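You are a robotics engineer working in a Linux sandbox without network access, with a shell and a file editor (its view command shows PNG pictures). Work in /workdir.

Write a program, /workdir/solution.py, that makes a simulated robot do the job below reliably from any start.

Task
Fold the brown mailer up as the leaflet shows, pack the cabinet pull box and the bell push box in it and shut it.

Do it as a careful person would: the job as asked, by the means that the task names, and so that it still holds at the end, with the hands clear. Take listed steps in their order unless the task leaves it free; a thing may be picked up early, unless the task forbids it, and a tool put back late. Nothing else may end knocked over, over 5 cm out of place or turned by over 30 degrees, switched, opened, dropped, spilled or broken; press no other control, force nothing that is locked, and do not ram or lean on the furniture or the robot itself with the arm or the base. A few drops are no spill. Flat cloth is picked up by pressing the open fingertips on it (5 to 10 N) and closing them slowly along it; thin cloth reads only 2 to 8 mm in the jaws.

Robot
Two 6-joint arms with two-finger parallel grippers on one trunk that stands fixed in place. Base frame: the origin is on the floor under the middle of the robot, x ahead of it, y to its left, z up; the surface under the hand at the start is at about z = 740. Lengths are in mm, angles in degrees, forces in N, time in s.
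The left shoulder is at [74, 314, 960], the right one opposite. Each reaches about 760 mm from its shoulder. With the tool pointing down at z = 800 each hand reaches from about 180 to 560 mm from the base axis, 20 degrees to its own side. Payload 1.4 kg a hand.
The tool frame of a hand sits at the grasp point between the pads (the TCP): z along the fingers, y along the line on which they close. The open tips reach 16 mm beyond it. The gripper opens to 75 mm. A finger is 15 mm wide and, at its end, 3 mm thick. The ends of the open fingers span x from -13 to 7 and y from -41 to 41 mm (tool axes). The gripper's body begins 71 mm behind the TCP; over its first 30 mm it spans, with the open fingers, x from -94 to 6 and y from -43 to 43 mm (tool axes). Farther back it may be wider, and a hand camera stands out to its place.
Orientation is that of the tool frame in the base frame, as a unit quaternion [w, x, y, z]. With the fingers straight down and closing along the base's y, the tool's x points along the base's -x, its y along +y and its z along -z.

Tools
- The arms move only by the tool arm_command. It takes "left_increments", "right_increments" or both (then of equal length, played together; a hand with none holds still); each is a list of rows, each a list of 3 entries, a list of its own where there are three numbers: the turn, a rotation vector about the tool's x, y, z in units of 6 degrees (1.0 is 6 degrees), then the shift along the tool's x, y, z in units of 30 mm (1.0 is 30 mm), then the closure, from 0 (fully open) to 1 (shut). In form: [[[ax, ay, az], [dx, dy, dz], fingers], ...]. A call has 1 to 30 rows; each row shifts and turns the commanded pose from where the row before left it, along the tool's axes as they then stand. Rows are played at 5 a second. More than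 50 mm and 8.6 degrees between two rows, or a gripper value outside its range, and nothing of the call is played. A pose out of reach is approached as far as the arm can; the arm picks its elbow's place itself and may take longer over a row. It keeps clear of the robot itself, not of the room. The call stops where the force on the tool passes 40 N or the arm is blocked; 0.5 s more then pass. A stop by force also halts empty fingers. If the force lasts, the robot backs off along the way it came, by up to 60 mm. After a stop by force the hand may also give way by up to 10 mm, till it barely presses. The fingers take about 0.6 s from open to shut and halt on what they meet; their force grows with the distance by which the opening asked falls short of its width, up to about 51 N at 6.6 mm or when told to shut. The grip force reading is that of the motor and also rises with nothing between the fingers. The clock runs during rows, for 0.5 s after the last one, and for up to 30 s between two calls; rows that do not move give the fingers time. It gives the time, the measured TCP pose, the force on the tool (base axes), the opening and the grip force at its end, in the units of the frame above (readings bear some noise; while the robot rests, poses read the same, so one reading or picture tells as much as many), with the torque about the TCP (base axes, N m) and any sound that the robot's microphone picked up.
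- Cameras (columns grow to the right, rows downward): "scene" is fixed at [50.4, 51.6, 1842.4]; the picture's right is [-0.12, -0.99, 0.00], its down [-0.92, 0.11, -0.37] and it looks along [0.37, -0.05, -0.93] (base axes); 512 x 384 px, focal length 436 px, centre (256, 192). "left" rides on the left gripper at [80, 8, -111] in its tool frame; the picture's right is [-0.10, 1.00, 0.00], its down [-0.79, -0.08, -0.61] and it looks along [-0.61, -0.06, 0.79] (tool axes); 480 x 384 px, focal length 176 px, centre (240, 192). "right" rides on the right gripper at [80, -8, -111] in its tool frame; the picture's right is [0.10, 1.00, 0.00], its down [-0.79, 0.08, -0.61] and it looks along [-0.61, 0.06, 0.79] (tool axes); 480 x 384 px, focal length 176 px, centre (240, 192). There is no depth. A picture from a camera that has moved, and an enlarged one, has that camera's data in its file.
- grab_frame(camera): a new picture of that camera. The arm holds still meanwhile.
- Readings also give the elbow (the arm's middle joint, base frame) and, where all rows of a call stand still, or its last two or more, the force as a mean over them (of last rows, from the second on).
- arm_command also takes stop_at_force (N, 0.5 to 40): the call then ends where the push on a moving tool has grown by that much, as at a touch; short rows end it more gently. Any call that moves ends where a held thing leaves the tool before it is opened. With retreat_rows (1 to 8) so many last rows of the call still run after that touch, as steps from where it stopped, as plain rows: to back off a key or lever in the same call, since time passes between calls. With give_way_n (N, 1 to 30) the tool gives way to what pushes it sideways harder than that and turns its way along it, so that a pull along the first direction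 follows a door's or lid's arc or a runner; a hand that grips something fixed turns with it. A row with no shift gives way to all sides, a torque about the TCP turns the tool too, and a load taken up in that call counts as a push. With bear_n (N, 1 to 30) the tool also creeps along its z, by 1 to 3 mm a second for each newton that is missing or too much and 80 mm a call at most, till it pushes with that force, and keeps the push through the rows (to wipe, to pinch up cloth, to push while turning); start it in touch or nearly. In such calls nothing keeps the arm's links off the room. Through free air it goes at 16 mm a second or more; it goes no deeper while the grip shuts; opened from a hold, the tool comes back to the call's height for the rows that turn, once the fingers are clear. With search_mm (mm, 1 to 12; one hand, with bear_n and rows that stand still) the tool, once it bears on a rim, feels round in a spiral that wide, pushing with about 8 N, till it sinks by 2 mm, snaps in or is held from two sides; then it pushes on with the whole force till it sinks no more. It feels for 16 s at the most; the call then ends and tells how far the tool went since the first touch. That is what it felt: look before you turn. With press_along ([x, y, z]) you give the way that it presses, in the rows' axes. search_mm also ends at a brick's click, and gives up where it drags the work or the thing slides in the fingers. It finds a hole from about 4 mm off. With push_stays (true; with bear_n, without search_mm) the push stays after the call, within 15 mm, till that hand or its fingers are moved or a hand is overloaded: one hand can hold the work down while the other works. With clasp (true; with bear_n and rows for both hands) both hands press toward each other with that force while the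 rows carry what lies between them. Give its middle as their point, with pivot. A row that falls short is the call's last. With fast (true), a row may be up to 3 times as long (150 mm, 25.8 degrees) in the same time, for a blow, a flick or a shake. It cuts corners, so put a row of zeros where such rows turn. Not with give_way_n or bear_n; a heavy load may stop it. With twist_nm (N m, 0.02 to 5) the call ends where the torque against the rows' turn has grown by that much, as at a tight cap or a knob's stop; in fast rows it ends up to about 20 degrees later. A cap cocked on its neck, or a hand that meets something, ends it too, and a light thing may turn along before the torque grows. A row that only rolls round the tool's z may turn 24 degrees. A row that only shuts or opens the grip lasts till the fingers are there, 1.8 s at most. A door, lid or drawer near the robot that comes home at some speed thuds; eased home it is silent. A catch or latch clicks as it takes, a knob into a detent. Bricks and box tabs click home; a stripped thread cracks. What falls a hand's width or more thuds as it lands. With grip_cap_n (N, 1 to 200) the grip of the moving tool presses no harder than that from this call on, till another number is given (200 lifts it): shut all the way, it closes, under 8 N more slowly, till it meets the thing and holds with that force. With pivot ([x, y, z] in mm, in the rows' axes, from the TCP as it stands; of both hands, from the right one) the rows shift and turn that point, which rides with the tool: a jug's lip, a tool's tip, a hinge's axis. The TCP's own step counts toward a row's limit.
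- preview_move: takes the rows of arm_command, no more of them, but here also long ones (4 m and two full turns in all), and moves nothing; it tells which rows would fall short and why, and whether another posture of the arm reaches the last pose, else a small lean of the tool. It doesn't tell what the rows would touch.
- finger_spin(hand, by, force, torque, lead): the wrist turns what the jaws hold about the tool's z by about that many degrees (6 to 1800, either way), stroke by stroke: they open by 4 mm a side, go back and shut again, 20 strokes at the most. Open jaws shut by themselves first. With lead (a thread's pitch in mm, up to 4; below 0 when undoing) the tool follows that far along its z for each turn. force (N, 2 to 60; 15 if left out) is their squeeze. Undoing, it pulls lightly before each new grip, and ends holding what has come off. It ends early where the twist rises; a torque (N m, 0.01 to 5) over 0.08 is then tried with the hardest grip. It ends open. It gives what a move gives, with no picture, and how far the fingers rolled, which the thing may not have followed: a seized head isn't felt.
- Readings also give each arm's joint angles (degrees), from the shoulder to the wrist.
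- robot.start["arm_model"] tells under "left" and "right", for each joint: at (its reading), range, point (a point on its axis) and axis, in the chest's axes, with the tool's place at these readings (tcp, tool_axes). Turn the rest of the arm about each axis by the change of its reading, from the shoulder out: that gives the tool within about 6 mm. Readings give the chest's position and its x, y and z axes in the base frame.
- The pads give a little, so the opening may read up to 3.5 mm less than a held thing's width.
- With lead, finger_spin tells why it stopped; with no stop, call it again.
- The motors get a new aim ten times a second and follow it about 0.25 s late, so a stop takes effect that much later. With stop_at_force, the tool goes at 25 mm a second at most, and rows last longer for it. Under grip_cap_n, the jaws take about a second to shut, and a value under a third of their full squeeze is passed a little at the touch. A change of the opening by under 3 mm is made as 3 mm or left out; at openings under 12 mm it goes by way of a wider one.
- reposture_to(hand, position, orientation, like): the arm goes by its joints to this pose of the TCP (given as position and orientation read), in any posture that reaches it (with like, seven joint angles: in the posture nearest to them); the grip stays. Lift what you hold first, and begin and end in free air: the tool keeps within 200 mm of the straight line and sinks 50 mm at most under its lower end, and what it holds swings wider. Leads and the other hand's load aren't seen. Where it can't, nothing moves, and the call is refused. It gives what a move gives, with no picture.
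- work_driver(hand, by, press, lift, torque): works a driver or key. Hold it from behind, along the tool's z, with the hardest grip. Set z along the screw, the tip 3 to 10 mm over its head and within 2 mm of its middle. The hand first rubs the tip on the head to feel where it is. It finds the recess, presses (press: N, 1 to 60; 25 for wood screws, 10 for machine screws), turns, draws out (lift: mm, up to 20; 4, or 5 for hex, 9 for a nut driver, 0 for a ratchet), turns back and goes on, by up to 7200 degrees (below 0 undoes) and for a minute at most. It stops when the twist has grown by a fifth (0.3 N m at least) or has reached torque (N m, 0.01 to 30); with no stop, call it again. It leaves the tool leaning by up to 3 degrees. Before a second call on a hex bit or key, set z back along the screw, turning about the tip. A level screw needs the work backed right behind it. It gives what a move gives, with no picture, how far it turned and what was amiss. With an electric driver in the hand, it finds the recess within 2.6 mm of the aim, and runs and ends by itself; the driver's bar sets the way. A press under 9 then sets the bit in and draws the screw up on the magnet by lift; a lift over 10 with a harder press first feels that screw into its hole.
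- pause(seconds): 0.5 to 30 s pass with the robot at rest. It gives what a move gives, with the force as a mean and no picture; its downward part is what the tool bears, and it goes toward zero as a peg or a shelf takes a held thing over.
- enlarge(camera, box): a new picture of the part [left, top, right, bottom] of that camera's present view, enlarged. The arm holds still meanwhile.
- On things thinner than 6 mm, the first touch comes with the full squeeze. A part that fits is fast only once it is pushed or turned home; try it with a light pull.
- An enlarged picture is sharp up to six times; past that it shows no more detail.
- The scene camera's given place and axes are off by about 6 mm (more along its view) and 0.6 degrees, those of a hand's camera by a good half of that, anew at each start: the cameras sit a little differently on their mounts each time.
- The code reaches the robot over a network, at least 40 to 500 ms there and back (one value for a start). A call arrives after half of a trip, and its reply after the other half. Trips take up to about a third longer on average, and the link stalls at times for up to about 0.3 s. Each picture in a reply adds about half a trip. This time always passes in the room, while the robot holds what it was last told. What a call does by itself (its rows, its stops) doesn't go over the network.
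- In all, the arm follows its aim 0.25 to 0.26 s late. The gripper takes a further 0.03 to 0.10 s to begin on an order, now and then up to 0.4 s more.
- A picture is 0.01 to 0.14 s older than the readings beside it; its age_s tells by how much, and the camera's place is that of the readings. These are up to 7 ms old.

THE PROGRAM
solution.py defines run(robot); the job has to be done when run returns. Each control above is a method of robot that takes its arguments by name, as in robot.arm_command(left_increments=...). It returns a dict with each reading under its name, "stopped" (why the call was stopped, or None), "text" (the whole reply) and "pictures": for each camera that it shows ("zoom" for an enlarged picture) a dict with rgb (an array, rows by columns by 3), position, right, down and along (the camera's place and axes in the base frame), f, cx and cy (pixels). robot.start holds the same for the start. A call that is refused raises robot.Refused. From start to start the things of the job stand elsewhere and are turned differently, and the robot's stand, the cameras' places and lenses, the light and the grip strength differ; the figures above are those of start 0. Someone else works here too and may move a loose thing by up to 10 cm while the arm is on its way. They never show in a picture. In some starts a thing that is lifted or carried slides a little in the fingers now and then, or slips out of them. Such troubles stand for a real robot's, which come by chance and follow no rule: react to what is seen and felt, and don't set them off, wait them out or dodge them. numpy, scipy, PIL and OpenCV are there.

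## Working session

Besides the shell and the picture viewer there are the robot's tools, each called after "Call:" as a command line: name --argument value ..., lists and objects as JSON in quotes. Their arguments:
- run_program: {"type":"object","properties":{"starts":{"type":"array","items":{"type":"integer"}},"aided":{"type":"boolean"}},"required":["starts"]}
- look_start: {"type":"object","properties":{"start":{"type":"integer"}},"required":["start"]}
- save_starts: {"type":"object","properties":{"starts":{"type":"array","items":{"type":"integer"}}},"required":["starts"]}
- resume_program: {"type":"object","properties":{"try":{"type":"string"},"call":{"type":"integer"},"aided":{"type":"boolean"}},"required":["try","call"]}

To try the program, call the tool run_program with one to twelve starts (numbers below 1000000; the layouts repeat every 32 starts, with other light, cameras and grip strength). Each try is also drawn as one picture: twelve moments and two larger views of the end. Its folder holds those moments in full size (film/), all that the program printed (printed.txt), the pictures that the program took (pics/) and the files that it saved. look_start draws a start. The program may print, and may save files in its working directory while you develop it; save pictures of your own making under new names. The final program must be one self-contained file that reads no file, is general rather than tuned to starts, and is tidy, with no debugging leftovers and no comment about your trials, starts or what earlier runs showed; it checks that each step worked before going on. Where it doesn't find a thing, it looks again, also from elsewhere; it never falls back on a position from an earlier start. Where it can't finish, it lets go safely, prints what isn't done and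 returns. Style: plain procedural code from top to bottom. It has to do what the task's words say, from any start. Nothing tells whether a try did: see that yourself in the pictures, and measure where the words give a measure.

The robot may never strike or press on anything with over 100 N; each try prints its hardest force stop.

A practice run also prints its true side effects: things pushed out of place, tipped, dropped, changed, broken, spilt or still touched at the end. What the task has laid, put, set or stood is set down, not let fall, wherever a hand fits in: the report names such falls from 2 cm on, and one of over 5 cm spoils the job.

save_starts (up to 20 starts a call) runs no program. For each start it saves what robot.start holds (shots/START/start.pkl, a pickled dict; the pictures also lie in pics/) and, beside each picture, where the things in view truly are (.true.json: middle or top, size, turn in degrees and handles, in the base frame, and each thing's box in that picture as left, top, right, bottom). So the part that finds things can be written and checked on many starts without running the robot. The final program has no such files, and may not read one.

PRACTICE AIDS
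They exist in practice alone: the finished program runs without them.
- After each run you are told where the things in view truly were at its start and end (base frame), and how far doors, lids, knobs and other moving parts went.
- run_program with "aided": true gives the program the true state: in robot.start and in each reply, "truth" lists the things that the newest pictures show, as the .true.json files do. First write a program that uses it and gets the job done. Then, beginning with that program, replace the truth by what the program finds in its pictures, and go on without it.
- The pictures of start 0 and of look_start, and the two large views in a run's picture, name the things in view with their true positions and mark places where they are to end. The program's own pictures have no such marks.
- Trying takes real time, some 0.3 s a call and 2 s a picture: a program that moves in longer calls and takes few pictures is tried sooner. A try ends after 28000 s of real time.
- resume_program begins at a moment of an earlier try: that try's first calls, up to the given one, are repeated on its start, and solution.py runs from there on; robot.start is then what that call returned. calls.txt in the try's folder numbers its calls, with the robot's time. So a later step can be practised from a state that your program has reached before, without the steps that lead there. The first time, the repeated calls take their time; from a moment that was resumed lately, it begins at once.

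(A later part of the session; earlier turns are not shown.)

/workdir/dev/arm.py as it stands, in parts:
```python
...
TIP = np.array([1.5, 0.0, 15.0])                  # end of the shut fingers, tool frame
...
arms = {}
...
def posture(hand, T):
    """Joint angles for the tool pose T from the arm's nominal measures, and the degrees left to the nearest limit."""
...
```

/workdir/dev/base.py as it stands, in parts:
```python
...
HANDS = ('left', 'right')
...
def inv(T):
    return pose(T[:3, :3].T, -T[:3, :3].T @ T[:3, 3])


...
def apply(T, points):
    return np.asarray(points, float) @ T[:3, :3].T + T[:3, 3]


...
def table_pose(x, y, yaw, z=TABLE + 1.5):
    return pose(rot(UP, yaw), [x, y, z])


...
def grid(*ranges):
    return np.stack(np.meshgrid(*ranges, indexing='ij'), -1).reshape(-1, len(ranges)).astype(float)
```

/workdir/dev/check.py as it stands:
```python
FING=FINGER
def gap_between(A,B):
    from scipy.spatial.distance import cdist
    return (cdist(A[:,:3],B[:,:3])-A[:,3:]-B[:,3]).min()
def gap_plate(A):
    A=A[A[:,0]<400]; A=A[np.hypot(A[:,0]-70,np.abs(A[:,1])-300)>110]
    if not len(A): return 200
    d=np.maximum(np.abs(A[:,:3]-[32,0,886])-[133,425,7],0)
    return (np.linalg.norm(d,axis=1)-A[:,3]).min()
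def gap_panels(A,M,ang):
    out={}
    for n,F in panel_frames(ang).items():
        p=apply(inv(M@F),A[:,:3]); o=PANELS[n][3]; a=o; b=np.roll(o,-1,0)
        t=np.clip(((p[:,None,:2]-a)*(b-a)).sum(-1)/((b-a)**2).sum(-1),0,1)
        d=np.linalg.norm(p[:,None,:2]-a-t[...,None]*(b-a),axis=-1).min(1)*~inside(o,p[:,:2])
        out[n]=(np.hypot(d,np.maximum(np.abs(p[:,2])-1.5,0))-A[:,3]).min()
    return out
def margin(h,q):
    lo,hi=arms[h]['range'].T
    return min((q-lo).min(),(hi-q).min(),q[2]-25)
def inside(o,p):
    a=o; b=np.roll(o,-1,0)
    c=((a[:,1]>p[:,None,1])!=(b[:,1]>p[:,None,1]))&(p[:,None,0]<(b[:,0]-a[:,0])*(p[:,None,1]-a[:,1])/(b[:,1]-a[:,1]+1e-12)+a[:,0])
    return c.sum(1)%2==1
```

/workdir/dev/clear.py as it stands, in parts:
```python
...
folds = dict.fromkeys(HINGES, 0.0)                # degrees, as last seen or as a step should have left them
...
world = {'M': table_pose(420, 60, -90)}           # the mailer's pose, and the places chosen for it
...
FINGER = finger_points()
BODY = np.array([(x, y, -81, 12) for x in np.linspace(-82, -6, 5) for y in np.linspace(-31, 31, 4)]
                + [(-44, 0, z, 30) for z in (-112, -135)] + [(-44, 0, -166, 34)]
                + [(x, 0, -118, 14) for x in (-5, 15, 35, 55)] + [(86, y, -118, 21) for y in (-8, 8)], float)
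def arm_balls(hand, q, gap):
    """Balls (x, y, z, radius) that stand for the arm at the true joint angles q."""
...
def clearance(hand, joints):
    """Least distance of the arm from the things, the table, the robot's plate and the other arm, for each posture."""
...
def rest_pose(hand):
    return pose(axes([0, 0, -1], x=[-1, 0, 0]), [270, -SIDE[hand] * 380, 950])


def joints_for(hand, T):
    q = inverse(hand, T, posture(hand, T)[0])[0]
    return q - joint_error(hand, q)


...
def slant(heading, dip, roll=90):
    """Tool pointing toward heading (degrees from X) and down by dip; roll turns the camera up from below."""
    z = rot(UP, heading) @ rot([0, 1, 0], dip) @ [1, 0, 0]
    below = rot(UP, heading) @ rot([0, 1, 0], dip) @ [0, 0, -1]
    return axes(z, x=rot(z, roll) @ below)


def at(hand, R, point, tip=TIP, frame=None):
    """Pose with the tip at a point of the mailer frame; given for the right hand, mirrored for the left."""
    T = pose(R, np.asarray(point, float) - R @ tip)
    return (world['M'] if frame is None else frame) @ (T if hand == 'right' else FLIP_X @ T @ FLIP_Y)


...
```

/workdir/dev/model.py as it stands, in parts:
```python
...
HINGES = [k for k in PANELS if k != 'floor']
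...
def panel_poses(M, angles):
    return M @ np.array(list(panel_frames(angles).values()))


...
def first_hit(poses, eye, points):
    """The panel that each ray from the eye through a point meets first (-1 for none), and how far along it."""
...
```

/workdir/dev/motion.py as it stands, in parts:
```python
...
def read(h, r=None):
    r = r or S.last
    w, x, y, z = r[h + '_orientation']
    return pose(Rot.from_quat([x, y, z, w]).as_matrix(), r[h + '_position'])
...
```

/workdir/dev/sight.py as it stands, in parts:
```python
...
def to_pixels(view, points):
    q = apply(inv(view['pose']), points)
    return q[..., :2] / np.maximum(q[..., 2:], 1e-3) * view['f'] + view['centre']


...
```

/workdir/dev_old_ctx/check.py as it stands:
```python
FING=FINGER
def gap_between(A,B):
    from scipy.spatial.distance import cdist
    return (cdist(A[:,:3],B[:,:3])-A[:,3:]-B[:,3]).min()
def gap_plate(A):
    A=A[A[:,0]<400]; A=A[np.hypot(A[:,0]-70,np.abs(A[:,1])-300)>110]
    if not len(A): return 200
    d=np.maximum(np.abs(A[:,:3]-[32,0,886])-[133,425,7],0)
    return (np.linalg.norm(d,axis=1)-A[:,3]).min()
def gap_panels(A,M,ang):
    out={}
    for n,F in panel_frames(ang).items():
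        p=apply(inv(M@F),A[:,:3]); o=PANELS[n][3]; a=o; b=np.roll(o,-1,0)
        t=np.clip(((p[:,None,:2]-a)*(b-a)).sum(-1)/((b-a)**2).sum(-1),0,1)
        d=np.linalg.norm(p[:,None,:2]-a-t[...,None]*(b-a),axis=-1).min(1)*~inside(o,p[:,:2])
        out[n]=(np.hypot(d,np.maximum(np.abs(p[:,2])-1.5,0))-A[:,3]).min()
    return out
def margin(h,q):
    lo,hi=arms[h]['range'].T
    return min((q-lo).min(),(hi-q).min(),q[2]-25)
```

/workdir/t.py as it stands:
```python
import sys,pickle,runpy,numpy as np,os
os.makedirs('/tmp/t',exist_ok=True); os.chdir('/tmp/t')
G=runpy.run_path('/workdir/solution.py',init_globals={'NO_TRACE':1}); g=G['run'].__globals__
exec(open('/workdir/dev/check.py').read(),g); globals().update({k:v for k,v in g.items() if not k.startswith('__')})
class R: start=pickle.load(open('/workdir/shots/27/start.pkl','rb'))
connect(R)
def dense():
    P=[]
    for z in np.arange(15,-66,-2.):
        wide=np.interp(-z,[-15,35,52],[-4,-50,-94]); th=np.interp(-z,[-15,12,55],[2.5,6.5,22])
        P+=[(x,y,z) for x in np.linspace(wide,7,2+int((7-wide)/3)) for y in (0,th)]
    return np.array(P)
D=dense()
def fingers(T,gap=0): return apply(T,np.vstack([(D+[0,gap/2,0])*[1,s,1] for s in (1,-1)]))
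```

```bash
cd /workdir; awk '/^\[pack the bell/{c++} c>=1' runs/056_start2/trace.txt | cut -c1-170; echo; awk '/^\[pack the bell/{c++} c>=1' runs/056_start1/trace.txt | cut -c1-170
```

```text
[pack the bell push box @533 t=967 cpu=55]
    cabi true [384. 517. 750.] 180.0 0 in box [-510.  -45.    8.] err [-2.  0.  0.] 0
    bell true [ 336. -427.  750.] -180.0 0 in box [ 433. -113.    8.] err [-2. -6.  0.] 2
    . load r tip=439,-117,6 err=1,-2,-1 F=0,-1,4 g=49 433,6,741,-89,0 LW=-4
    . load r tip=9,-14,102 err=4,-3,-3 F=-6,-4,-1 g=49 433,6,741,-89,0 
    . down r tip=8,-3,14 err=3,-3,-0 F=-2,-2,6 g=49 433,6,741,-89,0 
    cabi true [384. 517. 750.] 180.0 0 in box [-510.  -45.    8.] err [-2.  0.  0.] 0
    bell true [435.   1. 753.] -89.0 0 in box [ 7. -5. 12.] err [1. 0. 0.] 0
look #87 0.79 436,8,-89 back=90 front=89 LBE=90 LFE=175 LI=89 LO=90 LT=87 LW=-3 RBE=90 RFE=147 RI=92 RO=90 RT=84  ## TRUE 430,6,741,-89,0 d=2 LFE:90 RFE:90
[make room beside it @558 t=1016 cpu=59]
    . slid r tip=5,6,14 err=-1,-0,2 F=-2,-3,3 g=0 428,6,741,-90,0 
   item bell push box [421.   1. 754.] 0.31 1
look #96 0.77 434,9,-89 back=90 front=90 LBE=90 LFE=174 LI=89 LO=90 LT=87 LW=-3 RBE=90 RFE=137 RI=91 RO=90 RT=85  ## TRUE 427,6,741,-90,0 d=2 RFE:90
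   item bell push box [414.   2. 750.] 0.24 7
    cabi true [384. 517. 750.] 180.0 0 in box [-509.  -41.    8.] err [-2.  0.  0.] 0
    bell true [407.   0. 753.] -93.0 0 in box [  8. -27.  12.] err [ 7.  2. -3.] 1
look #98 0.76 434,9,-89 back=90 front=90 LBE=90 LFE=147 LI=90 LO=90 LT=87 LW=-3 RBE=90 RFE=138 RI=89 RO=90 RT=86
[pack the cabinet pull box @588 t=1066 cpu=71]
    cabi true [384. 517. 750.] 180.0 0 in box [-509.  -41.    8.] err [-2.  2.  0.] 0
    bell true [407.   0. 753.] -93.0 0 in box [  8. -27.  12.] err [ 7.  2. -3.] 1
    . load l tip=-509,-44,6 err=3,-1,-1 F=-2,-1,2 g=0 427,6,741,-90,0 LW=-4
   HITCH the cabinet pull box is not in the fingers
look #101 0.76 433,9,-89 back=90 front=90 LBE=90 LFE=146 LI=89 LO=90 LT=87 LW=-3 RBE=90 RFE=138 RI=89 RO=90 RT=86  ## TRUE 427,6,741,-90,0 d=1 RFE:90
[pack the cabinet pull box @606 t=1102 cpu=73]
   item cabinet pull box [450. 449. 750.] 0.21 1
   HITCH the cabinet pull box is not where it was
look #104 0.75 434,9,-89 back=90 front=90 LBE=90 LFE=145 LI=89 LO=90 LT=87 LW=-3 RBE=90 RFE=136 RI=90 RO=90 RT=85
[pack the cabinet pull box @616 t=1120 cpu=76]
   item cabinet pull box [413. 447. 750.] -0.17 1
   HITCH the cabinet pull box is not where it was
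look #107 0.75 434,9,-89 back=90 front=90 LBE=90 LFE=146 LI=89 LO=90 LT=87 LW=-3 RBE=90 RFE=138 RI=91 RO=90 RT=85  ## TRUE 427,6,741,-90,0 d=1 RFE:90
[pack the cabinet pull box @626 t=1139 cpu=78]
   item cabinet pull box [450. 448. 750.] 0.19 1
   HITCH the cabinet pull box is not where it was
look #110 0.76 434,9,-89 back=90 front=90 LBE=90 LFE=146 LI=89 LO=90 LT=87 LW=-3 RBE=90 RFE=138 RI=90 RO=90 RT=85
UNFINISHED pack the cabinet pull box

[pack the bell push box @546 t=1133 cpu=64]
    cabi true [389. 517. 750.] 1.0 0 in box [-504.  -43.    8.] err [-1.  2.  0.] -1
    bell true [ 336. -423.  750.] 0.0 0 in box [ 436. -106.    8.] err [-2. -6.  0.] 0
    . load r tip=431,-111,17 err=-11,-2,10 F=-1,1,11 g=6 429,22,741,-88,0 LW=-4
   HITCH the bell push box is not in the fingers
look #93 0.79 437,15,-89 back=90 front=89 LBE=90 LFE=175 LI=84 LO=90 LT=92 LW=-3 RBE=90 RFE=175 RI=89 RO=90 RT=87  ## TRUE 429,22,741,-88,0 d=2 LFE:90 RFE:90
[pack the bell push box @564 t=1171 cpu=68]
    cabi true [389. 517. 750.] 1.0 0 in box [-502.  -41.    8.] err [-1.  2.  0.] -1
    bell true [ 360. -378.  750.] 1.0 0 in box [392. -82.   8.] err [-3. -8.  0.] 2
   HITCH the bell push box has been moved
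look #96 0.80 437,15,-89 back=90 front=89 LBE=90 LFE=175 LI=84 LO=90 LT=92 LW=-3 RBE=90 RFE=89 RI=89 RO=90 RT=86  ## TRUE 429,22,741,-88,0 d=2 LFE:90
[pack the bell push box @574 t=1192 cpu=72]
    cabi true [389. 517. 750.] 1.0 0 in box [-502.  -41.    8.] err [-1.  2.  0.] -1
    bell true [ 360. -378.  750.] 1.0 0 in box [392. -82.   8.] err [-0. -6.  0.] 0
    . load r tip=398,-85,6 err=-0,-2,-1 F=2,-2,4 g=49 429,22,741,-88,0 LW=-4
    . load r tip=3,-10,103 err=-2,0,-1 F=-4,-5,-2 g=49 429,22,741,-88,0 
    . down r tip=8,-3,15 err=3,-3,-0 F=-2,-1,5 g=49 429,22,741,-88,0 
    cabi true [389. 517. 750.] 1.0 0 in box [-502.  -41.    8.] err [-1.  2.  0.] -1
    bell true [431.  11. 753.] 92.0 0 in box [ 4. -6. 12.] err [ 1. -2.  0.] -1
look #100 0.79 434,13,-89 back=90 front=90 LBE=90 LFE=151 LI=85 LO=90 LT=92 LW=-3 RBE=90 RFE=148 RI=68 RO=90 RT=83  ## TRUE 425,21,741,-88,0 d=3 LFE:90 RFE:90 RI:92
[make room beside it @593 t=1239 cpu=77]
    . slid r tip=5,6,12 err=0,0,0 F=-1,-3,2 g=0 425,21,741,-88,0 
   item bell push box [415.  10. 754.] 0.33 1
look #109 0.76 432,14,-89 back=90 front=90 LBE=90 LFE=159 LI=84 LO=90 LT=92 LW=-3 RBE=90 RFE=154 RI=66 RO=90 RT=84  ## TRUE 424,21,741,-88,0 d=1 LFE:90 RI:92
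   item bell push box [408.  14. 750.] 0.13 7
    cabi true [389. 517. 750.] 1.0 0 in box [-503.  -37.    8.] err [-1.  2.  0.] -1
    bell true [404.  10. 753.] 88.0 0 in box [  4. -28.  12.] err [ 4.  4. -3.] -2
look #111 0.78 432,15,-89 back=90 front=90 LBE=90 LFE=153 LI=85 LO=90 LT=92 LW=-3 RBE=90 RFE=160 RI=91 RO=90 RT=85
[pack the cabinet pull box @621 t=1293 cpu=86]
    cabi true [389. 517. 750.] 1.0 0 in box [-503.  -37.    8.] err [0. 3. 0.] -1
    bell true [404.  10. 753.] 88.0 0 in box [  4. -29.  12.] err [ 4.  4. -3.] -2
    . load l tip=-504,-41,4 err=2,-3,-3 F=0,-0,4 g=44 424,21,741,-88,0 LW=-4
    . load l tip=-1,-2,100 err=-5,-8,-9 F=-4,4,-1 g=44 424,21,741,-88,0 LW=-4
    . down l tip=5,28,26 err=1,-4,7 F=-2,2,5 g=44 424,20,743,-88,1 LW=-4
    cabi true [466.   9. 753.] -89.0 0 in box [ 6. 33. 12.] err [ 2. -3.  0.] -1
    bell true [403.   7. 753.] 89.0 0 in box [  7. -30.  12.] err [ 5.  7. -3.] -3
look #115 0.80 434,12,-89 back=90 front=90 LBE=161 LFE=160 LI=85 LO=90 LT=91 LW=-3 RBE=169 RFE=130 RI=66 RO=90 RT=85  ## TRUE 425,17,741,-88,0 d=1 LFE:90 RI:91 RFE:90
   item bell push box [418.   8. 754.] 0.52 1
    cabi true [466.   9. 753.] -89.0 0 in box [ 3. 32. 12.] err [ 2. -3.  0.] -1
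    bell true [403.   7. 753.] 89.0 0 in box [  4. -31.  12.] err [15.  1.  0.] 0
[shut the lid @649 t=1359 cpu=90]
    . pinch r tip=54,-61,42 err=-1,0,-0 F=-4,-2,0 g=2 426,17,742,-88,0 
    . lean r tip=55,-65,40 err=0,-3,-2 F=1,1,14 g=2 431,18,741,-90,0 
    . pinch l tip=-60,67,141 err=-3,6,7 F=-2,1,0 g=0 430,16,742,-91,0 LW=14
   HITCH the wing was missed
look #119 0.80 432,9,-89 back=92 front=90 LBE=164 LFE=155 LI=85 LO=90 LT=91 LW=11 RBE=170 RFE=88 RI=92 RO=90 RT=84  ## TRUE 423,17,741,-87,0 d=3 LFE:90
[shut the lid @682 t=1418 cpu=93]
   glance right 202 246 [4.6 0.6]
    . pinch r tip=54,-61,42 err=-1,0,0 F=-0,-0,4 g=2 425,17,741,-87,0 
    . lean r tip=56,-64,41 err=1,-3,-1 F=3,1,15 g=2 433,17,741,-91,0 
    . pinch l tip=-62,61,135 err=-5,0,1 F=-8,2,1 g=6 433,16,742,-91,0 LW=172
look #122 0.79 445,4,-91 back=90 front=90 LBE=151 LFE=89 LI=83 LO=91 LT=93 LW=172 RBE=89 RFE=160 RI=92 RO=96 RT=46  ## TRUE 435,14,742,-90,0 d=6 RT:88
    . pinch r tip=66,61,207 err=1,1,-0 F=0,1,-0 g=2 435,14,742,-90,0 LW=172
    . flap r tip=65,38,188 err=-0,-2,1 F=1,-3,2 g=2 435,14,742,-90,0 flap=84 LW=172
    . pinch r tip=61,57,138 err=4,-3,3 F=-9,-3,1 g=6 435,13,742,-90,0 flap=43 LW=172 RW=172
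look #123 0.74 443,5,-91 back=91 flap=42 front=90 LBE=158 LFE=89 LI=82 LO=91 LT=93 LW=173 RBE=85 RFE=159 RI=92 RO=96 RT=46 RW=100  ## TRUE 435,12,742,-90,0 d=2 RT:88
    . tipped l tip=-60,2,100 err=-3,-3,-5 F=-2,3,9 g=5 437,9,741,-88,0 flap=43 LW=172 lid=55 RW=100
look #124 0.73 448,-4,-88 back=90 flap=41 front=90 LBE=143 LFE=142 LI=78 LO=91 LT=96 LW=104 lid=29 RBE=84 RFE=173 RI=41 RO=95 RT=72 RW=101  ## TRUE 441,1,741,-87,0 d=0 RT
[shut the lid @755 t=1568 cpu=105]
    . tuck (48, 72) r tip=8,-45,140 err=3,-3,-5 F=-3,-2,-1 g=37 440,1,741,-87,0 flap=65 LW=103 lid=53 RW=100
    . tuck (50, 88) r tip=8,-43,126 err=4,-4,-7 F=-5,-0,-0 g=37 440,1,741,-87,0 flap=81 LW=103 lid=57 RW=100
    . tuck (52, 103) r tip=8,-35,121 err=3,-1,-3 F=-6,-3,-0 g=37 440,1,741,-87,0 flap=104 LW=103 lid=57 RW=100
    . tuck (55, 115) r tip=9,-29,115 err=4,1,-1 F=-9,-3,2 g=38 442,0,741,-86,0 flap=115 LW=103 lid=60 RW=100
    . tuck (62, 115) r tip=8,-33,101 err=3,1,-2 F=-9,-6,4 g=38 442,0,741,-86,0 flap=115 LW=103 lid=67 RW=100
    . tuck (69, 112) r tip=4,-35,91 err=-1,3,2 F=-7,-6,2 g=37 442,0,741,-86,0 flap=115 LW=103 lid=69 RW=100
    . home r tip=11,-61,68 err=6,1,6 F=-4,-2,16 g=75 441,0,741,-86,0 flap=95 LW=103 lid=84 RW=100
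look #127 0.87 449,-8,-87 back=91 flap=87 front=89 LBE=144 LFE=152 LI=87 LO=96 LT=100 LW=123 lid=82 RBE=86 RFE=85 RI=100 RO=97 RT=87 RW=101  ## TRUE 441,0,741,-86,0 d=3 L
[shut the lid @799 t=1652 cpu=109]
    . tuck (48, 72) r tip=8,-47,140 err=3,-6,-5 F=-4,-4,1 g=37 440,4,741,-87,0 flap=98 LW=103 lid=81 RW=100
    . tuck (50, 88) r tip=5,-38,133 err=-0,1,-0 F=4,3,-0 g=37 422,2,741,-86,0 flap=98 LW=103 lid=81 RW=100
    . tuck (52, 103) r tip=6,-30,127 err=2,4,2 F=-0,-2,-3 g=37 412,0,741,-84,0 flap=98 LW=103 lid=81 RW=100
    . tuck (55, 115) r tip=5,-26,119 err=0,4,3 F=2,0,2 g=37 399,-2,741,-82,0 flap=98 LW=103 lid=81 RW=100
    . tuck (62, 115) r tip=5,-33,103 err=-0,1,0 F=1,-0,2 g=37 399,-2,741,-82,0 flap=98 LW=103 lid=81 RW=100
    . tuck (69, 112) r tip=3,-35,93 err=-2,3,3 F=-2,-4,2 g=37 398,-2,741,-82,0 flap=97 LW=103 lid=81 RW=100
    . home r tip=7,-58,75 err=2,5,13 F=0,-2,19 g=74 386,-2,741,-83,0 LW=103 RW=100
look #130 0.71 406,-11,-84 back=103 flap=86 front=75 LBE=144 LFE=90 LI=91 LO=93 LT=99 LW=103 lid=79 RBE=100 RFE=79 RI=58 RO=92 RT=94 RW=115  ## TRUE 386,-2,741,-83,0 d=14
DONE
```

View /workdir/runs/056_start1/film.png

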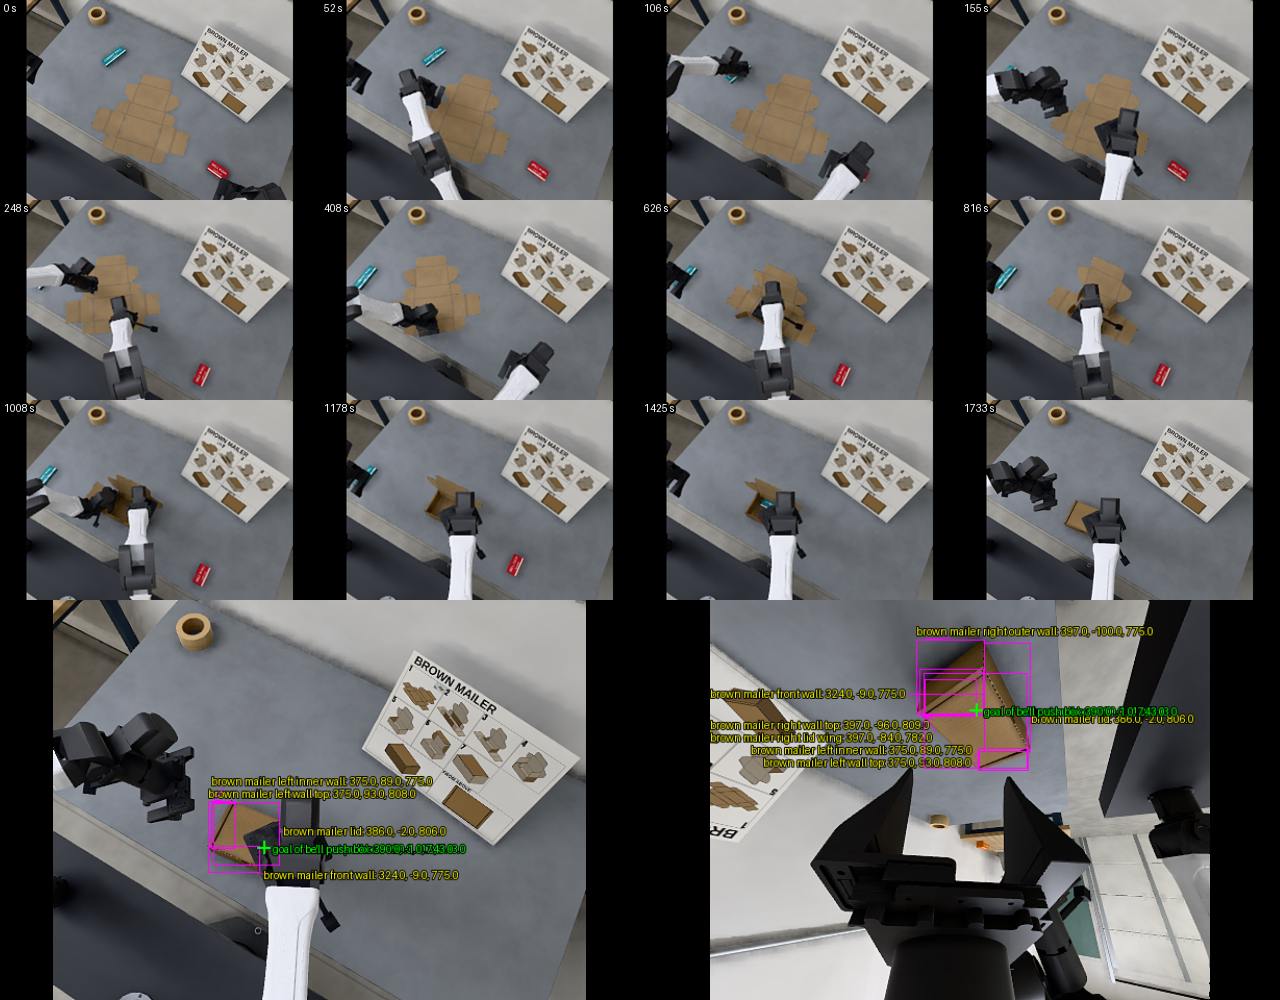

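```bash
cd /workdir; for s in 1 2 19 30; do echo "== $s"; grep -v "head pan" runs/056_start$s/trace.txt | awk '/^\[roll the right/{exit} {print}' | grep '^\[\|HITCH\|>>\|!!\|glance\|##\|under r.*front=[0-9][0-9]\? \|back ear\|front ear\|pressed' | sed 's/ cpu=[0-9]*//; s/ tip=[-0-9,]*//; s/ [LR][WO]=[-0-9]*//g' | cut -c1-125; done
```

```text
== 1
[set the cabinet pull box aside @35 t=78]
[set the cabinet pull box aside @53 t=114]
[set the bell push box aside @73 t=155]
[move the blank within reach @94 t=200]
[move the blank within reach @108 t=223]
[calibrate the arms @122 t=251]
[lift the wing @155 t=344]
[raise the front wall @170 t=384]
   glance left 93 97 [4.  0.1]
[raise the front wall @186 t=423]
   glance left 93 96 [4.4 0.1]
[raise the front wall @205 t=465]
   glance left 102 105 [4.3 0.1]
   !! route right -4 106 22
    . pressed r err=5,3,1 F=1,-2,16 g=0 410,113,741,-53,0 front=161 LFE=-78 RFE=-78
[raise the back wall @233 t=530]
[square the mailer up @266 t=603]
   glance right 143 225 [7.6 0.6]
[fold the right ears in @279 t=630]
   glance left 139 196 [4.9 0.3]
    . back ear r err=1,1,-0 F=-5,-2,2 g=0 424,18,744,-89,2 back=48 front=73 LFE=-43 RBE=172 RFE=-44
    . front ear r err=-2,9,4 F=8,-2,-1 g=0 432,26,745,-87,2 back=54 front=72 LFE=-49 RBE=99 RFE=172
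[fold the left ears in @331 t=726]
   glance right 155 247 [4.9 0.5]
    . back ear l err=-4,3,-1 F=-5,2,2 g=0 425,19,743,-87,1 back=48 front=74 LBE=172 RBE=99 RFE=101
    . front ear l err=-6,10,-0 F=7,4,-0 g=0 430,12,742,-88,0 back=54 front=72 LBE=96 LFE=164 RBE=99 RFE=101
[lift the right side @381 t=820]
   glance left 143 226 [8.7 0.7]
    . under r err=4,-1,-3 F=2,-5,-3 g=0 428,17,757,-88,13 back=55 front=79 LBE=96 LFE=95 RBE=99 RFE=101
[lift the left side @411 t=877]
== 2
[set the cabinet pull box aside @35 t=71]
[set the bell push box aside @56 t=113]
[move the blank within reach @77 t=150]
[move the blank within reach @91 t=173]
[calibrate the arms @105 t=196]
[lift the wing @138 t=275]
[raise the front wall @157 t=316]
[raise the front wall @176 t=354]
   glance left 109 116 [4.3 0. ]
   !! route right -14 106 21
    . pressed r err=1,-8,-0 F=-2,-5,19 g=0 411,108,741,-57,0 front=159 LFE=-72 RFE=-67
[raise the back wall @204 t=412]
[square the mailer up @237 t=479]
   glance right 154 221 [6.8 0.3]
[fold the right ears in @253 t=507]
    . back ear r err=2,-2,-2 F=-5,-3,3 g=0 422,9,744,-90,2 back=48 front=73 LFE=-40 RBE=168 RFE=-33
    . front ear r err=7,11,0 F=7,-3,-1 g=0 428,18,744,-88,1 back=54 front=73 LFE=-38 RBE=96 RFE=162
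[fold the left ears in @307 t=595]
    . back ear l err=-1,-0,-1 F=-4,2,3 g=0 424,10,743,-88,1 back=50 front=74 LBE=169 LFE=-33 RBE=96
    . front ear l err=-1,8,2 F=6,2,-1 g=0 428,4,742,-89,0 back=54 front=72 LBE=96 LFE=172 RBE=96
[lift the right side @363 t=684]
   glance left 184 248 [5.6 0.5]
    . under r err=1,-4,-3 F=3,-6,-3 g=0 426,8,756,-89,13 back=55 front=80 LBE=96 LFE=99 RBE=96
[lift the left side @395 t=737]
   glance right 167 281 [7.9 0.6]
== 19
look #18 0.59 315,-49,28 LI=100  ## TRUE 317,-51,741,28,0 d=0 LI:-0 LW:0
[set the cabinet pull box aside @35 t=68]
look #23 0.62 315,-50,28  ## TRUE 317,-51,741,28,0 d=0 LW:0
[set the bell push box aside @56 t=116]
look #28 0.62 315,-50,28  ## TRUE 317,-51,741,28,0 d=0 LW:0
[move the blank within reach @75 t=157]
[move the blank within reach @89 t=180]
[move the blank within reach @103 t=205]
[calibrate the arms @117 t=232]
[lift the wing @150 t=315]
[raise the front wall @169 t=356]
   glance left 101 106 [5.4 0. ]
[raise the front wall @188 t=395]
   glance left 101 104 [5.7 0.1]
[raise the front wall @207 t=434]
   glance left 110 113 [4.8 0. ]
    . under r err=2,-4,-1 F=-3,-3,5 g=0 422,103,741,-53,0 front=20
    . pressed r err=4,-7,-1 F=-2,-4,18 g=0 422,103,741,-53,0 front=160 LFE=-75 RFE=-70
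[raise the back wall @235 t=491]
[square the mailer up @268 t=558]
   glance right 144 238 [4.7 0.1]
[fold the right ears in @284 t=586]
   glance left 125 229 [4. 0.]
    . back ear r err=6,3,-4 F=-7,-10,6 g=0 441,70,742,-100,0 front=77 LFE=-22 RBE=65 RFE=-31
    . front ear r err=18,-8,-12 F=4,-5,-2 g=0 445,66,743,-104,1 back=73 front=75 LFE=-32 RBE=36 RFE=64
[fold the right ears in @340 t=677]
   glance left 106 221 [5.3 0.8]
    . back ear r err=1,3,-1 F=-6,-1,3 g=0 435,58,743,-107,1 back=46 front=73 LFE=-34 RBE=172 RFE=36
    . front ear r err=3,2,0 F=2,-2,3 g=0 435,58,743,-107,1 back=52 front=73 LFE=-34 RBE=99 RFE=172
[fold the left ears in @387 t=757]
    . back ear l err=-5,4,2 F=-5,4,2 g=0 431,10,743,-90,1 back=50 front=74 LBE=172 LFE=-34 RBE=99 RFE=97
    . front ear l err=1,12,1 F=8,3,-1 g=0 437,3,742,-91,0 back=54 front=72 LBE=96 LFE=172 RBE=99 RFE=97
[lift the right side @440 t=845]
    . under r err=2,-7,-0 F=-0,-2,3 g=0 431,54,756,-107,13 back=56 front=80 LBE=96 LFE=100 RBE=99 RFE=97
[lift the left side @472 t=899]
== 30
[set the cabinet pull box aside @35 t=77]
[set the bell push box aside @54 t=121]
[move the blank within reach @71 t=156]
   glance right 150 158 [4.  0.4]
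[move the blank within reach @85 t=181]
[move the blank within reach @99 t=210]
[move the blank within reach @113 t=238]
[calibrate the arms @127 t=265]
[lift the wing @160 t=352]
[raise the front wall @179 t=397]
[raise the front wall @198 t=440]
   !! route right -8 106 22
    . under r err=-1,-7,-1 F=-8,-9,9 g=0 408,124,741,-55,0 front=16
    . pressed r err=5,2,2 F=-5,-4,18 g=0 408,124,741,-55,0 front=161 LFE=-78 RFE=-76
[raise the back wall @226 t=504]
[square the mailer up @255 t=572]
   glance right 112 185 [4.7 0.2]
[fold the right ears in @271 t=604]
   glance left 155 215 [5.4 0.3]
    . back ear r err=1,-2,-3 F=-5,-2,3 g=0 424,9,744,-90,2 back=50 front=74 LFE=-41 RBE=171 RFE=-44
    . front ear r err=0,13,4 F=8,-2,0 g=0 432,15,744,-88,2 back=54 front=74 LFE=-45 RBE=98 RFE=172
[fold the left ears in @326 t=704]
   glance right 176 258 [6.3 0.6]
    . back ear l err=-3,2,0 F=-6,3,4 g=0 426,8,743,-89,1 back=50 front=74 LBE=172 RBE=98 RFE=100
    . front ear l err=-6,11,1 F=7,3,-1 g=0 431,2,742,-90,0 back=54 front=72 LBE=98 LFE=164 RBE=98 RFE=100
[lift the right side @379 t=801]
   glance left 172 250 [7.4 0.5]
    . under r err=4,-2,-2 F=4,-5,-2 g=0 424,7,757,-89,13 back=62 front=80 LBE=98 LFE=94 RBE=98 RFE=100
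[lift the left side @412 t=861]
   glance right 193 281 [9.5 0.6]
```

```bash
cd /workdir; for s in 1 19; do grep -v "head pan" runs/056_start$s/trace.txt | awk '/^\[lift the wing/{c=1} /^\[raise the back/{exit} c' | cut -c1-120; done; grep -v "head pan" runs/056_start19/trace.txt | awk '/^\[square/{c=1} /@340/{exit} c' | cut -c1-130;  grep -v "head pan" runs/056_start30/trace.txt | awk '/^\[lift the wing/{c=1} /^\[raise the back/{exit} c' | cut -c1-120
```

```text
[lift the wing @155 t=344 cpu=39]
    . touch l tip=-115,193,2 err=1,-2,2 F=1,-1,11 g=68 409,117,742,-54,0 
    . edge l tip=-121,189,-2 err=-6,-5,-1 F=-3,-1,23 g=59 409,119,742,-54,0 
    . prised l tip=-105,192,22 err=-2,-2,-4 F=-6,4,18 g=52 409,119,742,-54,0 LW=48
look #57 0.96 418,109,-55 LW=20
[raise the front wall @170 t=384 cpu=41]
   glance left 93 97 [4.  0.1]
    . touch l tip=-26,-97,3 err=-1,-1,4 F=2,-0,15 g=75 409,113,741,-54,0 
    . edge l tip=-28,-101,1 err=-3,-6,3 F=-1,2,26 g=65 408,112,742,-54,0 
    . prised l tip=-27,-73,10 err=-2,10,-17 F=-5,1,14 g=26 408,113,742,-54,0 front=3
look #60 0.96 419,110,-55 front=3 LW=20
[raise the front wall @186 t=423 cpu=42]
   glance left 93 96 [4.4 0.1]
    . touch l tip=-27,-98,2 err=-2,-2,4 F=0,1,15 g=75 410,114,742,-54,0 front=3
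    . edge l tip=-29,-102,1 err=-4,-6,3 F=-1,1,26 g=64 409,113,742,-54,0 front=3
    . prised l tip=-27,-84,24 err=-2,-1,-4 F=-6,0,19 g=63 409,113,741,-54,0 front=50
look #63 0.96 418,109,-55 front=20 LW=20
[raise the front wall @205 t=465 cpu=44]
   glance left 102 105 [4.3 0.1]
   !! route right -4 106 22
    . under r tip=66,-119,1 err=1,-2,0 F=-2,-3,3 g=0 410,113,741,-53,0 front=21
    . 25 r tip=66,-111,20 err=4,2,1 F=-0,-2,-7 g=0 410,113,741,-53,0 front=37
    . 45 r tip=66,-103,29 err=8,-1,-5 F=-1,-4,-6 g=0 410,113,741,-53,0 front=46
    . 65 r tip=64,-78,42 err=10,8,2 F=-3,-2,-5 g=0 410,113,741,-53,0 front=79
    . 90 r tip=54,-42,58 err=4,24,17 F=-6,-4,2 g=0 410,113,741,-53,0 front=116
    . 115 r tip=55,-29,51 err=5,19,10 F=-7,-4,3 g=0 410,113,741,-53,0 front=129
    . 140 r tip=55,-22,43 err=5,8,9 F=-8,-7,6 g=0 410,113,741,-53,0 front=138 LFE=-6 RFE=-6
    . pressed r tip=55,-11,18 err=5,3,1 F=1,-2,16 g=0 410,113,741,-53,0 front=161 LFE=-78 RFE=-78
look #66 0.89 420,108,-54 front=96 LFE=-44 LW=19 RFE=-43
[lift the wing @150 t=315 cpu=54]
    . touch l tip=-113,194,1 err=2,-0,1 F=2,-0,11 g=69 416,105,742,-54,0 
    . edge l tip=-123,190,-5 err=-8,-5,-4 F=2,-0,21 g=56 416,105,742,-54,0 
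    . prised l tip=-105,193,19 err=-2,-2,-6 F=-4,6,17 g=53 416,105,742,-54,0 LW=47
look #56 0.96 412,108,-53 LW=20
[raise the front wall @169 t=356 cpu=55]
   glance left 101 106 [5.4 0. ]
    . touch l tip=-25,-98,3 err=-0,-3,4 F=-2,5,18 g=75 415,102,742,-53,0 
    . edge l tip=-28,-105,-1 err=-4,-9,1 F=-0,2,26 g=61 413,101,742,-53,0 
    . prised l tip=-27,-72,4 err=-2,11,-23 F=-2,-1,13 g=10 412,100,742,-53,0 
look #59 0.96 417,111,-53 LW=20
[raise the front wall @188 t=395 cpu=57]
   glance left 101 104 [5.7 0.1]
    . touch l tip=-28,-98,2 err=-3,-3,3 F=-0,2,17 g=75 420,104,742,-53,0 
    . edge l tip=-30,-103,-2 err=-5,-8,1 F=-1,2,28 g=66 418,103,742,-53,0 
    . prised l tip=-29,-84,22 err=-4,-1,-5 F=-6,0,20 g=63 418,103,741,-53,0 front=48
look #62 0.95 419,110,-52 front=18 LW=20
[raise the front wall @207 t=434 cpu=58]
   glance left 110 113 [4.8 0. ]
    . under r tip=67,-121,-0 err=2,-4,-1 F=-3,-3,5 g=0 422,103,741,-53,0 front=20 LW=20
    . 25 r tip=67,-113,18 err=5,1,-1 F=-0,-2,-7 g=0 422,103,741,-53,0 front=35
    . 45 r tip=67,-104,28 err=9,-2,-6 F=-2,-4,-7 g=0 422,103,741,-53,0 front=46
    . 65 r tip=65,-78,41 err=11,8,0 F=-3,-4,-2 g=0 422,103,741,-53,0 front=79
    . 90 r tip=53,-48,51 err=3,18,10 F=-8,-4,1 g=0 422,103,741,-53,0 front=114
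    . 115 r tip=54,-36,44 err=4,12,4 F=-9,-5,3 g=0 422,103,741,-53,0 front=128
    . 140 r tip=54,-29,37 err=4,-0,3 F=-8,-8,6 g=0 422,103,741,-53,0 front=138 LFE=-5 RFE=-5
    . pressed r tip=54,-21,16 err=4,-7,-1 F=-2,-4,18 g=0 422,103,741,-53,0 front=160 LFE=-75 RFE=-70
look #65 0.86 420,109,-52 front=95 LFE=-42 LW=19 RFE=-39
[square the mailer up @268 t=558 cpu=62]
   glance right 144 238 [4.7 0.1]
    . pinch r tip=54,-60,41 err=-1,-2,-1 F=4,3,0 g=2 426,98,742,-50,0 back=73 front=94 LFE=-42 LW=-4 RFE=-39
look #71 0.74 433,49,-107 back=71 front=93 LFE=-42 LW=-4 RFE=-39
[fold the right ears in @284 t=586 cpu=63]
   glance left 125 229 [4. 0.]
    . pinch l tip=-55,-58,41 err=0,1,-0 F=4,-2,-1 g=2 436,45,742,-107,0 back=70 front=94 LFE=-42 LW=-4 RFE=-39
    . lean l tip=-56,-72,42 err=-1,1,2 F=2,-1,13 g=3 435,45,744,-107,2 back=70 front=74 LFE=-42 LW=-4 RFE=-39
    . behind r tip=133,90,31 err=3,-2,6 F=1,-2,2 g=0 435,45,744,-107,2 back=70 front=74 LFE=-41
    . ear 0 r tip=137,79,35 err=2,3,4 F=5,-1,-2 g=0 435,45,744,-107,1 back=72 front=75 LFE=-41 RBE=9
    . ear 33 r tip=129,49,38 err=-2,-2,4 F=3,-1,2 g=0 435,45,747,-107,2 front=77 LFE=-41 RBE=23 RFE=-39
    . ear 66 r tip=113,44,44 err=-3,10,10 F=4,-5,4 g=0 435,45,750,-107,4 back=98 front=80 LFE=-41 RBE=32 RFE=-38 RO=-3
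    . ear 99 r tip=99,42,37 err=5,13,2 F=-1,-11,3 g=0 430,54,742,-106,0 back=94 front=78 LFE=-26 RBE=46 RFE=-33
    . ear 132 r tip=84,51,30 err=12,9,-6 F=5,-9,-0 g=0 432,59,742,-104,0 front=78 LFE=-23 RBE=62 RFE=-32
    . ear 165 r tip=68,67,22 err=11,4,-7 F=-7,-11,6 g=0 438,66,742,-101,0 front=77 LFE=-22 RBE=64 RFE=-31
    . back ear r tip=62,73,21 err=6,3,-4 F=-7,-10,6 g=0 441,70,742,-100,0 front=77 LFE=-22 RBE=65 RFE=-31
    . behind r tip=115,-107,19 err=5,-1,0 F=1,1,3 g=0 440,66,742,-103,0 back=73 front=77 LFE=-27 RBE=36 RFE=-21
    . ear 0 r tip=132,-72,30 err=-3,3,3 F=0,0,4 g=0 440,65,742,-103,0 back=73 front=76 LFE=-28 RBE=36 RFE=17
    . ear 33 r tip=127,-53,37 err=-4,-0,3 F=0,1,3 g=0 441,65,742,-103,0 back=73 front=76 LFE=-28 RBE=36 RFE=31
    . ear 66 r tip=114,-40,39 err=-1,-3,1 F=-4,-1,2 g=0 441,65,742,-103,0 back=73 front=76 LFE=-28 RBE=36 RFE=43
    . ear 99 r tip=95,-38,38 err=2,-7,-2 F=-4,-4,2 g=0 441,65,742,-103,0 back=73 front=76 LFE=-28 RBE=36 RFE=63
    . ear 132 r tip=84,-48,28 err=12,-10,-10 F=-3,-4,-3 g=0 444,65,742,-103,0 back=73 front=76 LFE=-30 RBE=36 RFE=68
    . ear 165 r tip=77,-63,19 err=19,-7,-14 F=-2,-6,-3 g=0 445,65,742,-103,1 back=73 front=75 LFE=-31 RBE=36 RFE=65
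    . front ear r tip=74,-69,19 err=18,-8,-12 F=4,-5,-2 g=0 445,66,743,-104,1 back=73 front=75 LFE=-32 RBE=36 RFE=64
    . lean l tip=-63,-66,39 err=-8,-6,-3 F=-4,2,14 g=2 437,58,742,-105,0 back=72 front=94 LFE=-33 LW=-4 RBE=36 RFE=36
look #74 0.72 432,62,-106 back=72 front=92 LFE=-32 LW=-5 RBE=36 RFE=37
[lift the wing @160 t=352 cpu=42]
    . touch l tip=-115,192,2 err=0,-2,1 F=-0,-1,13 g=69 409,130,742,-55,0 
    . edge l tip=-122,189,-3 err=-6,-6,-2 F=-2,-2,24 g=64 409,131,742,-55,0 
    . prised l tip=-106,193,21 err=-3,-2,-5 F=-7,4,19 g=53 409,131,742,-55,0 LW=48
look #59 0.96 413,129,-54 LW=20
[raise the front wall @179 t=397 cpu=43]
    . touch l tip=-24,-95,2 err=0,0,3 F=1,1,16 g=75 408,125,742,-55,0 
    . edge l tip=-28,-100,-1 err=-3,-5,1 F=0,2,27 g=65 406,123,742,-55,0 
    . prised l tip=-24,-83,23 err=1,0,-5 F=-4,-1,19 g=63 406,123,741,-55,0 front=47
look #62 0.95 413,129,-54 front=18 LW=20
[raise the front wall @198 t=440 cpu=45]
   !! route right -8 106 22
    . under r tip=64,-124,0 err=-1,-7,-1 F=-8,-9,9 g=0 408,124,741,-55,0 front=16 LW=20
    . 25 r tip=64,-117,16 err=2,-4,-3 F=-4,-4,-4 g=0 408,124,741,-55,0 front=30 LW=20
    . 45 r tip=64,-105,32 err=6,-2,-2 F=-4,-8,-1 g=0 408,124,741,-55,0 front=47
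    . 65 r tip=61,-77,43 err=7,9,3 F=-4,-3,-4 g=0 408,124,741,-55,0 front=80
    . 90 r tip=54,-41,57 err=4,25,16 F=-7,-5,2 g=0 408,124,741,-55,0 front=117
    . 115 r tip=54,-30,49 err=4,19,9 F=-7,-5,3 g=0 408,124,741,-55,0 front=129
    . 140 r tip=54,-22,42 err=4,7,9 F=-8,-7,7 g=0 408,124,741,-55,0 front=139 LFE=-6 RFE=-6
    . pressed r tip=55,-12,19 err=5,2,2 F=-5,-4,18 g=0 408,124,741,-55,0 front=161 LFE=-78 RFE=-76
look #65 0.85 415,127,-54 front=96 LFE=-44 LW=20 RFE=-42
```

```bash
cd /workdir; cat > t2.py <<'E'
exec(open('/workdir/t.py').read())
import itertools
folds.update({k:90 for k in HINGES if k.split()[-1] not in('lid','flap','wing')})
world['M']=table_pose(430,10,-90)
for h in HANDS: arms[h]['q']=joints_for(h,rest_pose(h))
poses=panel_poses(world['M'],folds)
pts={'red':grid(np.linspace(-40,50,5),np.linspace(-58,10,7),[21]),'teal':grid(np.linspace(-70,70,5),np.linspace(10,57,5),[22])}
res=[]
for hand in ('right',):
  C=arms[hand]['camera']
  for hd,dip,roll,cx,cy,cz in itertools.product((100,130,160,190),(55,70,85),(-100,-60,-30,0,45,90),(-40,20,80),(-70,-40,-10,20),(200,240)):
    R=slant(hd,dip,roll); T=at(hand,R,[cx,cy,cz],tip=np.array([80,-8,-111.]))
    q,m=posture(hand,T)
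    if m<12: continue
    cam=T@C; v=dict(pose=cam,f=176,centre=np.array([240,192]))
    B=arm_balls(hand,q,75)[:2*len(FINGER)+len(BODY)]-[*cam[:3,3],0]; far=np.linalg.norm(B[:,:3],axis=1); rad=np.maximum(B[:,3]+4,11)
    sc=[]
    for k,P in pts.items():
        W=apply(world['M'],P); uv=to_pixels(v,W); _,near=first_hit(poses,cam[:3,3],W); rays=W-cam[:3,3]; rays/=np.linalg.norm(rays,axis=1,keepdims=True)
        hid=(rays@B[:,:3].T>np.sqrt(np.maximum(far**2-rad**2,0)))[:,far>rad+35].any(1)
        sc.append(((near>1)&~hid&(np.abs(uv-[240,192])<[230,182]).all(1)).mean())
    if min(sc)>0.8:
        c=clearance(hand,[q])[0]
        if c>20: res.append((round(sum(sc),2),round(m),round(c),hd,dip,roll,cx,cy,cz,np.round(apply(inv(world['M'])@T,TIP)).tolist()))
res.sort(reverse=True)
for r in res[:14]: print(r)
E
python3 t2.py
```

```text
(np.float64(2.0), 27, 35, 130, 70, -100, 80, -10, 240, [7.0, -41.0, 114.0])
(np.float64(1.96), 29, 36, 130, 55, -100, 80, -40, 240, [-13.0, -47.0, 124.0])
(np.float64(1.96), 28, 55, 130, 85, -60, 80, -70, 240, [-3.0, -83.0, 117.0])
(np.float64(1.96), 28, 55, 100, 85, -100, 80, -40, 240, [7.0, -63.0, 113.0])
(np.float64(1.92), 47, 46, 100, 70, -100, 80, -70, 240, [1.0, -61.0, 114.0])
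(np.float64(1.92), 25, 55, 130, 85, -60, 80, -40, 240, [-3.0, -53.0, 117.0])
(np.float64(1.92), 24, 60, 160, 85, -30, 80, -40, 240, [-6.0, -58.0, 120.0])
(np.float64(1.92), 21, 63, 190, 85, 0, 80, -40, 240, [-6.0, -63.0, 121.0])
(np.float64(1.89), 31, 49, 100, 85, -100, 80, -70, 240, [7.0, -93.0, 113.0])
(np.float64(1.88), 33, 21, 130, 70, -60, 80, -10, 240, [-22.0, 0.0, 133.0])
(np.float64(1.88), 31, 46, 160, 85, -60, 80, -10, 240, [15.0, -63.0, 117.0])
(np.float64(1.88), 31, 44, 130, 70, -100, 80, -40, 240, [7.0, -71.0, 114.0])
(np.float64(1.88), 31, 40, 130, 55, -100, 20, -10, 240, [-73.0, -17.0, 124.0])
(np.float64(1.88), 27, 56, 160, 85, -30, 80, -70, 240, [-6.0, -88.0, 120.0])
```

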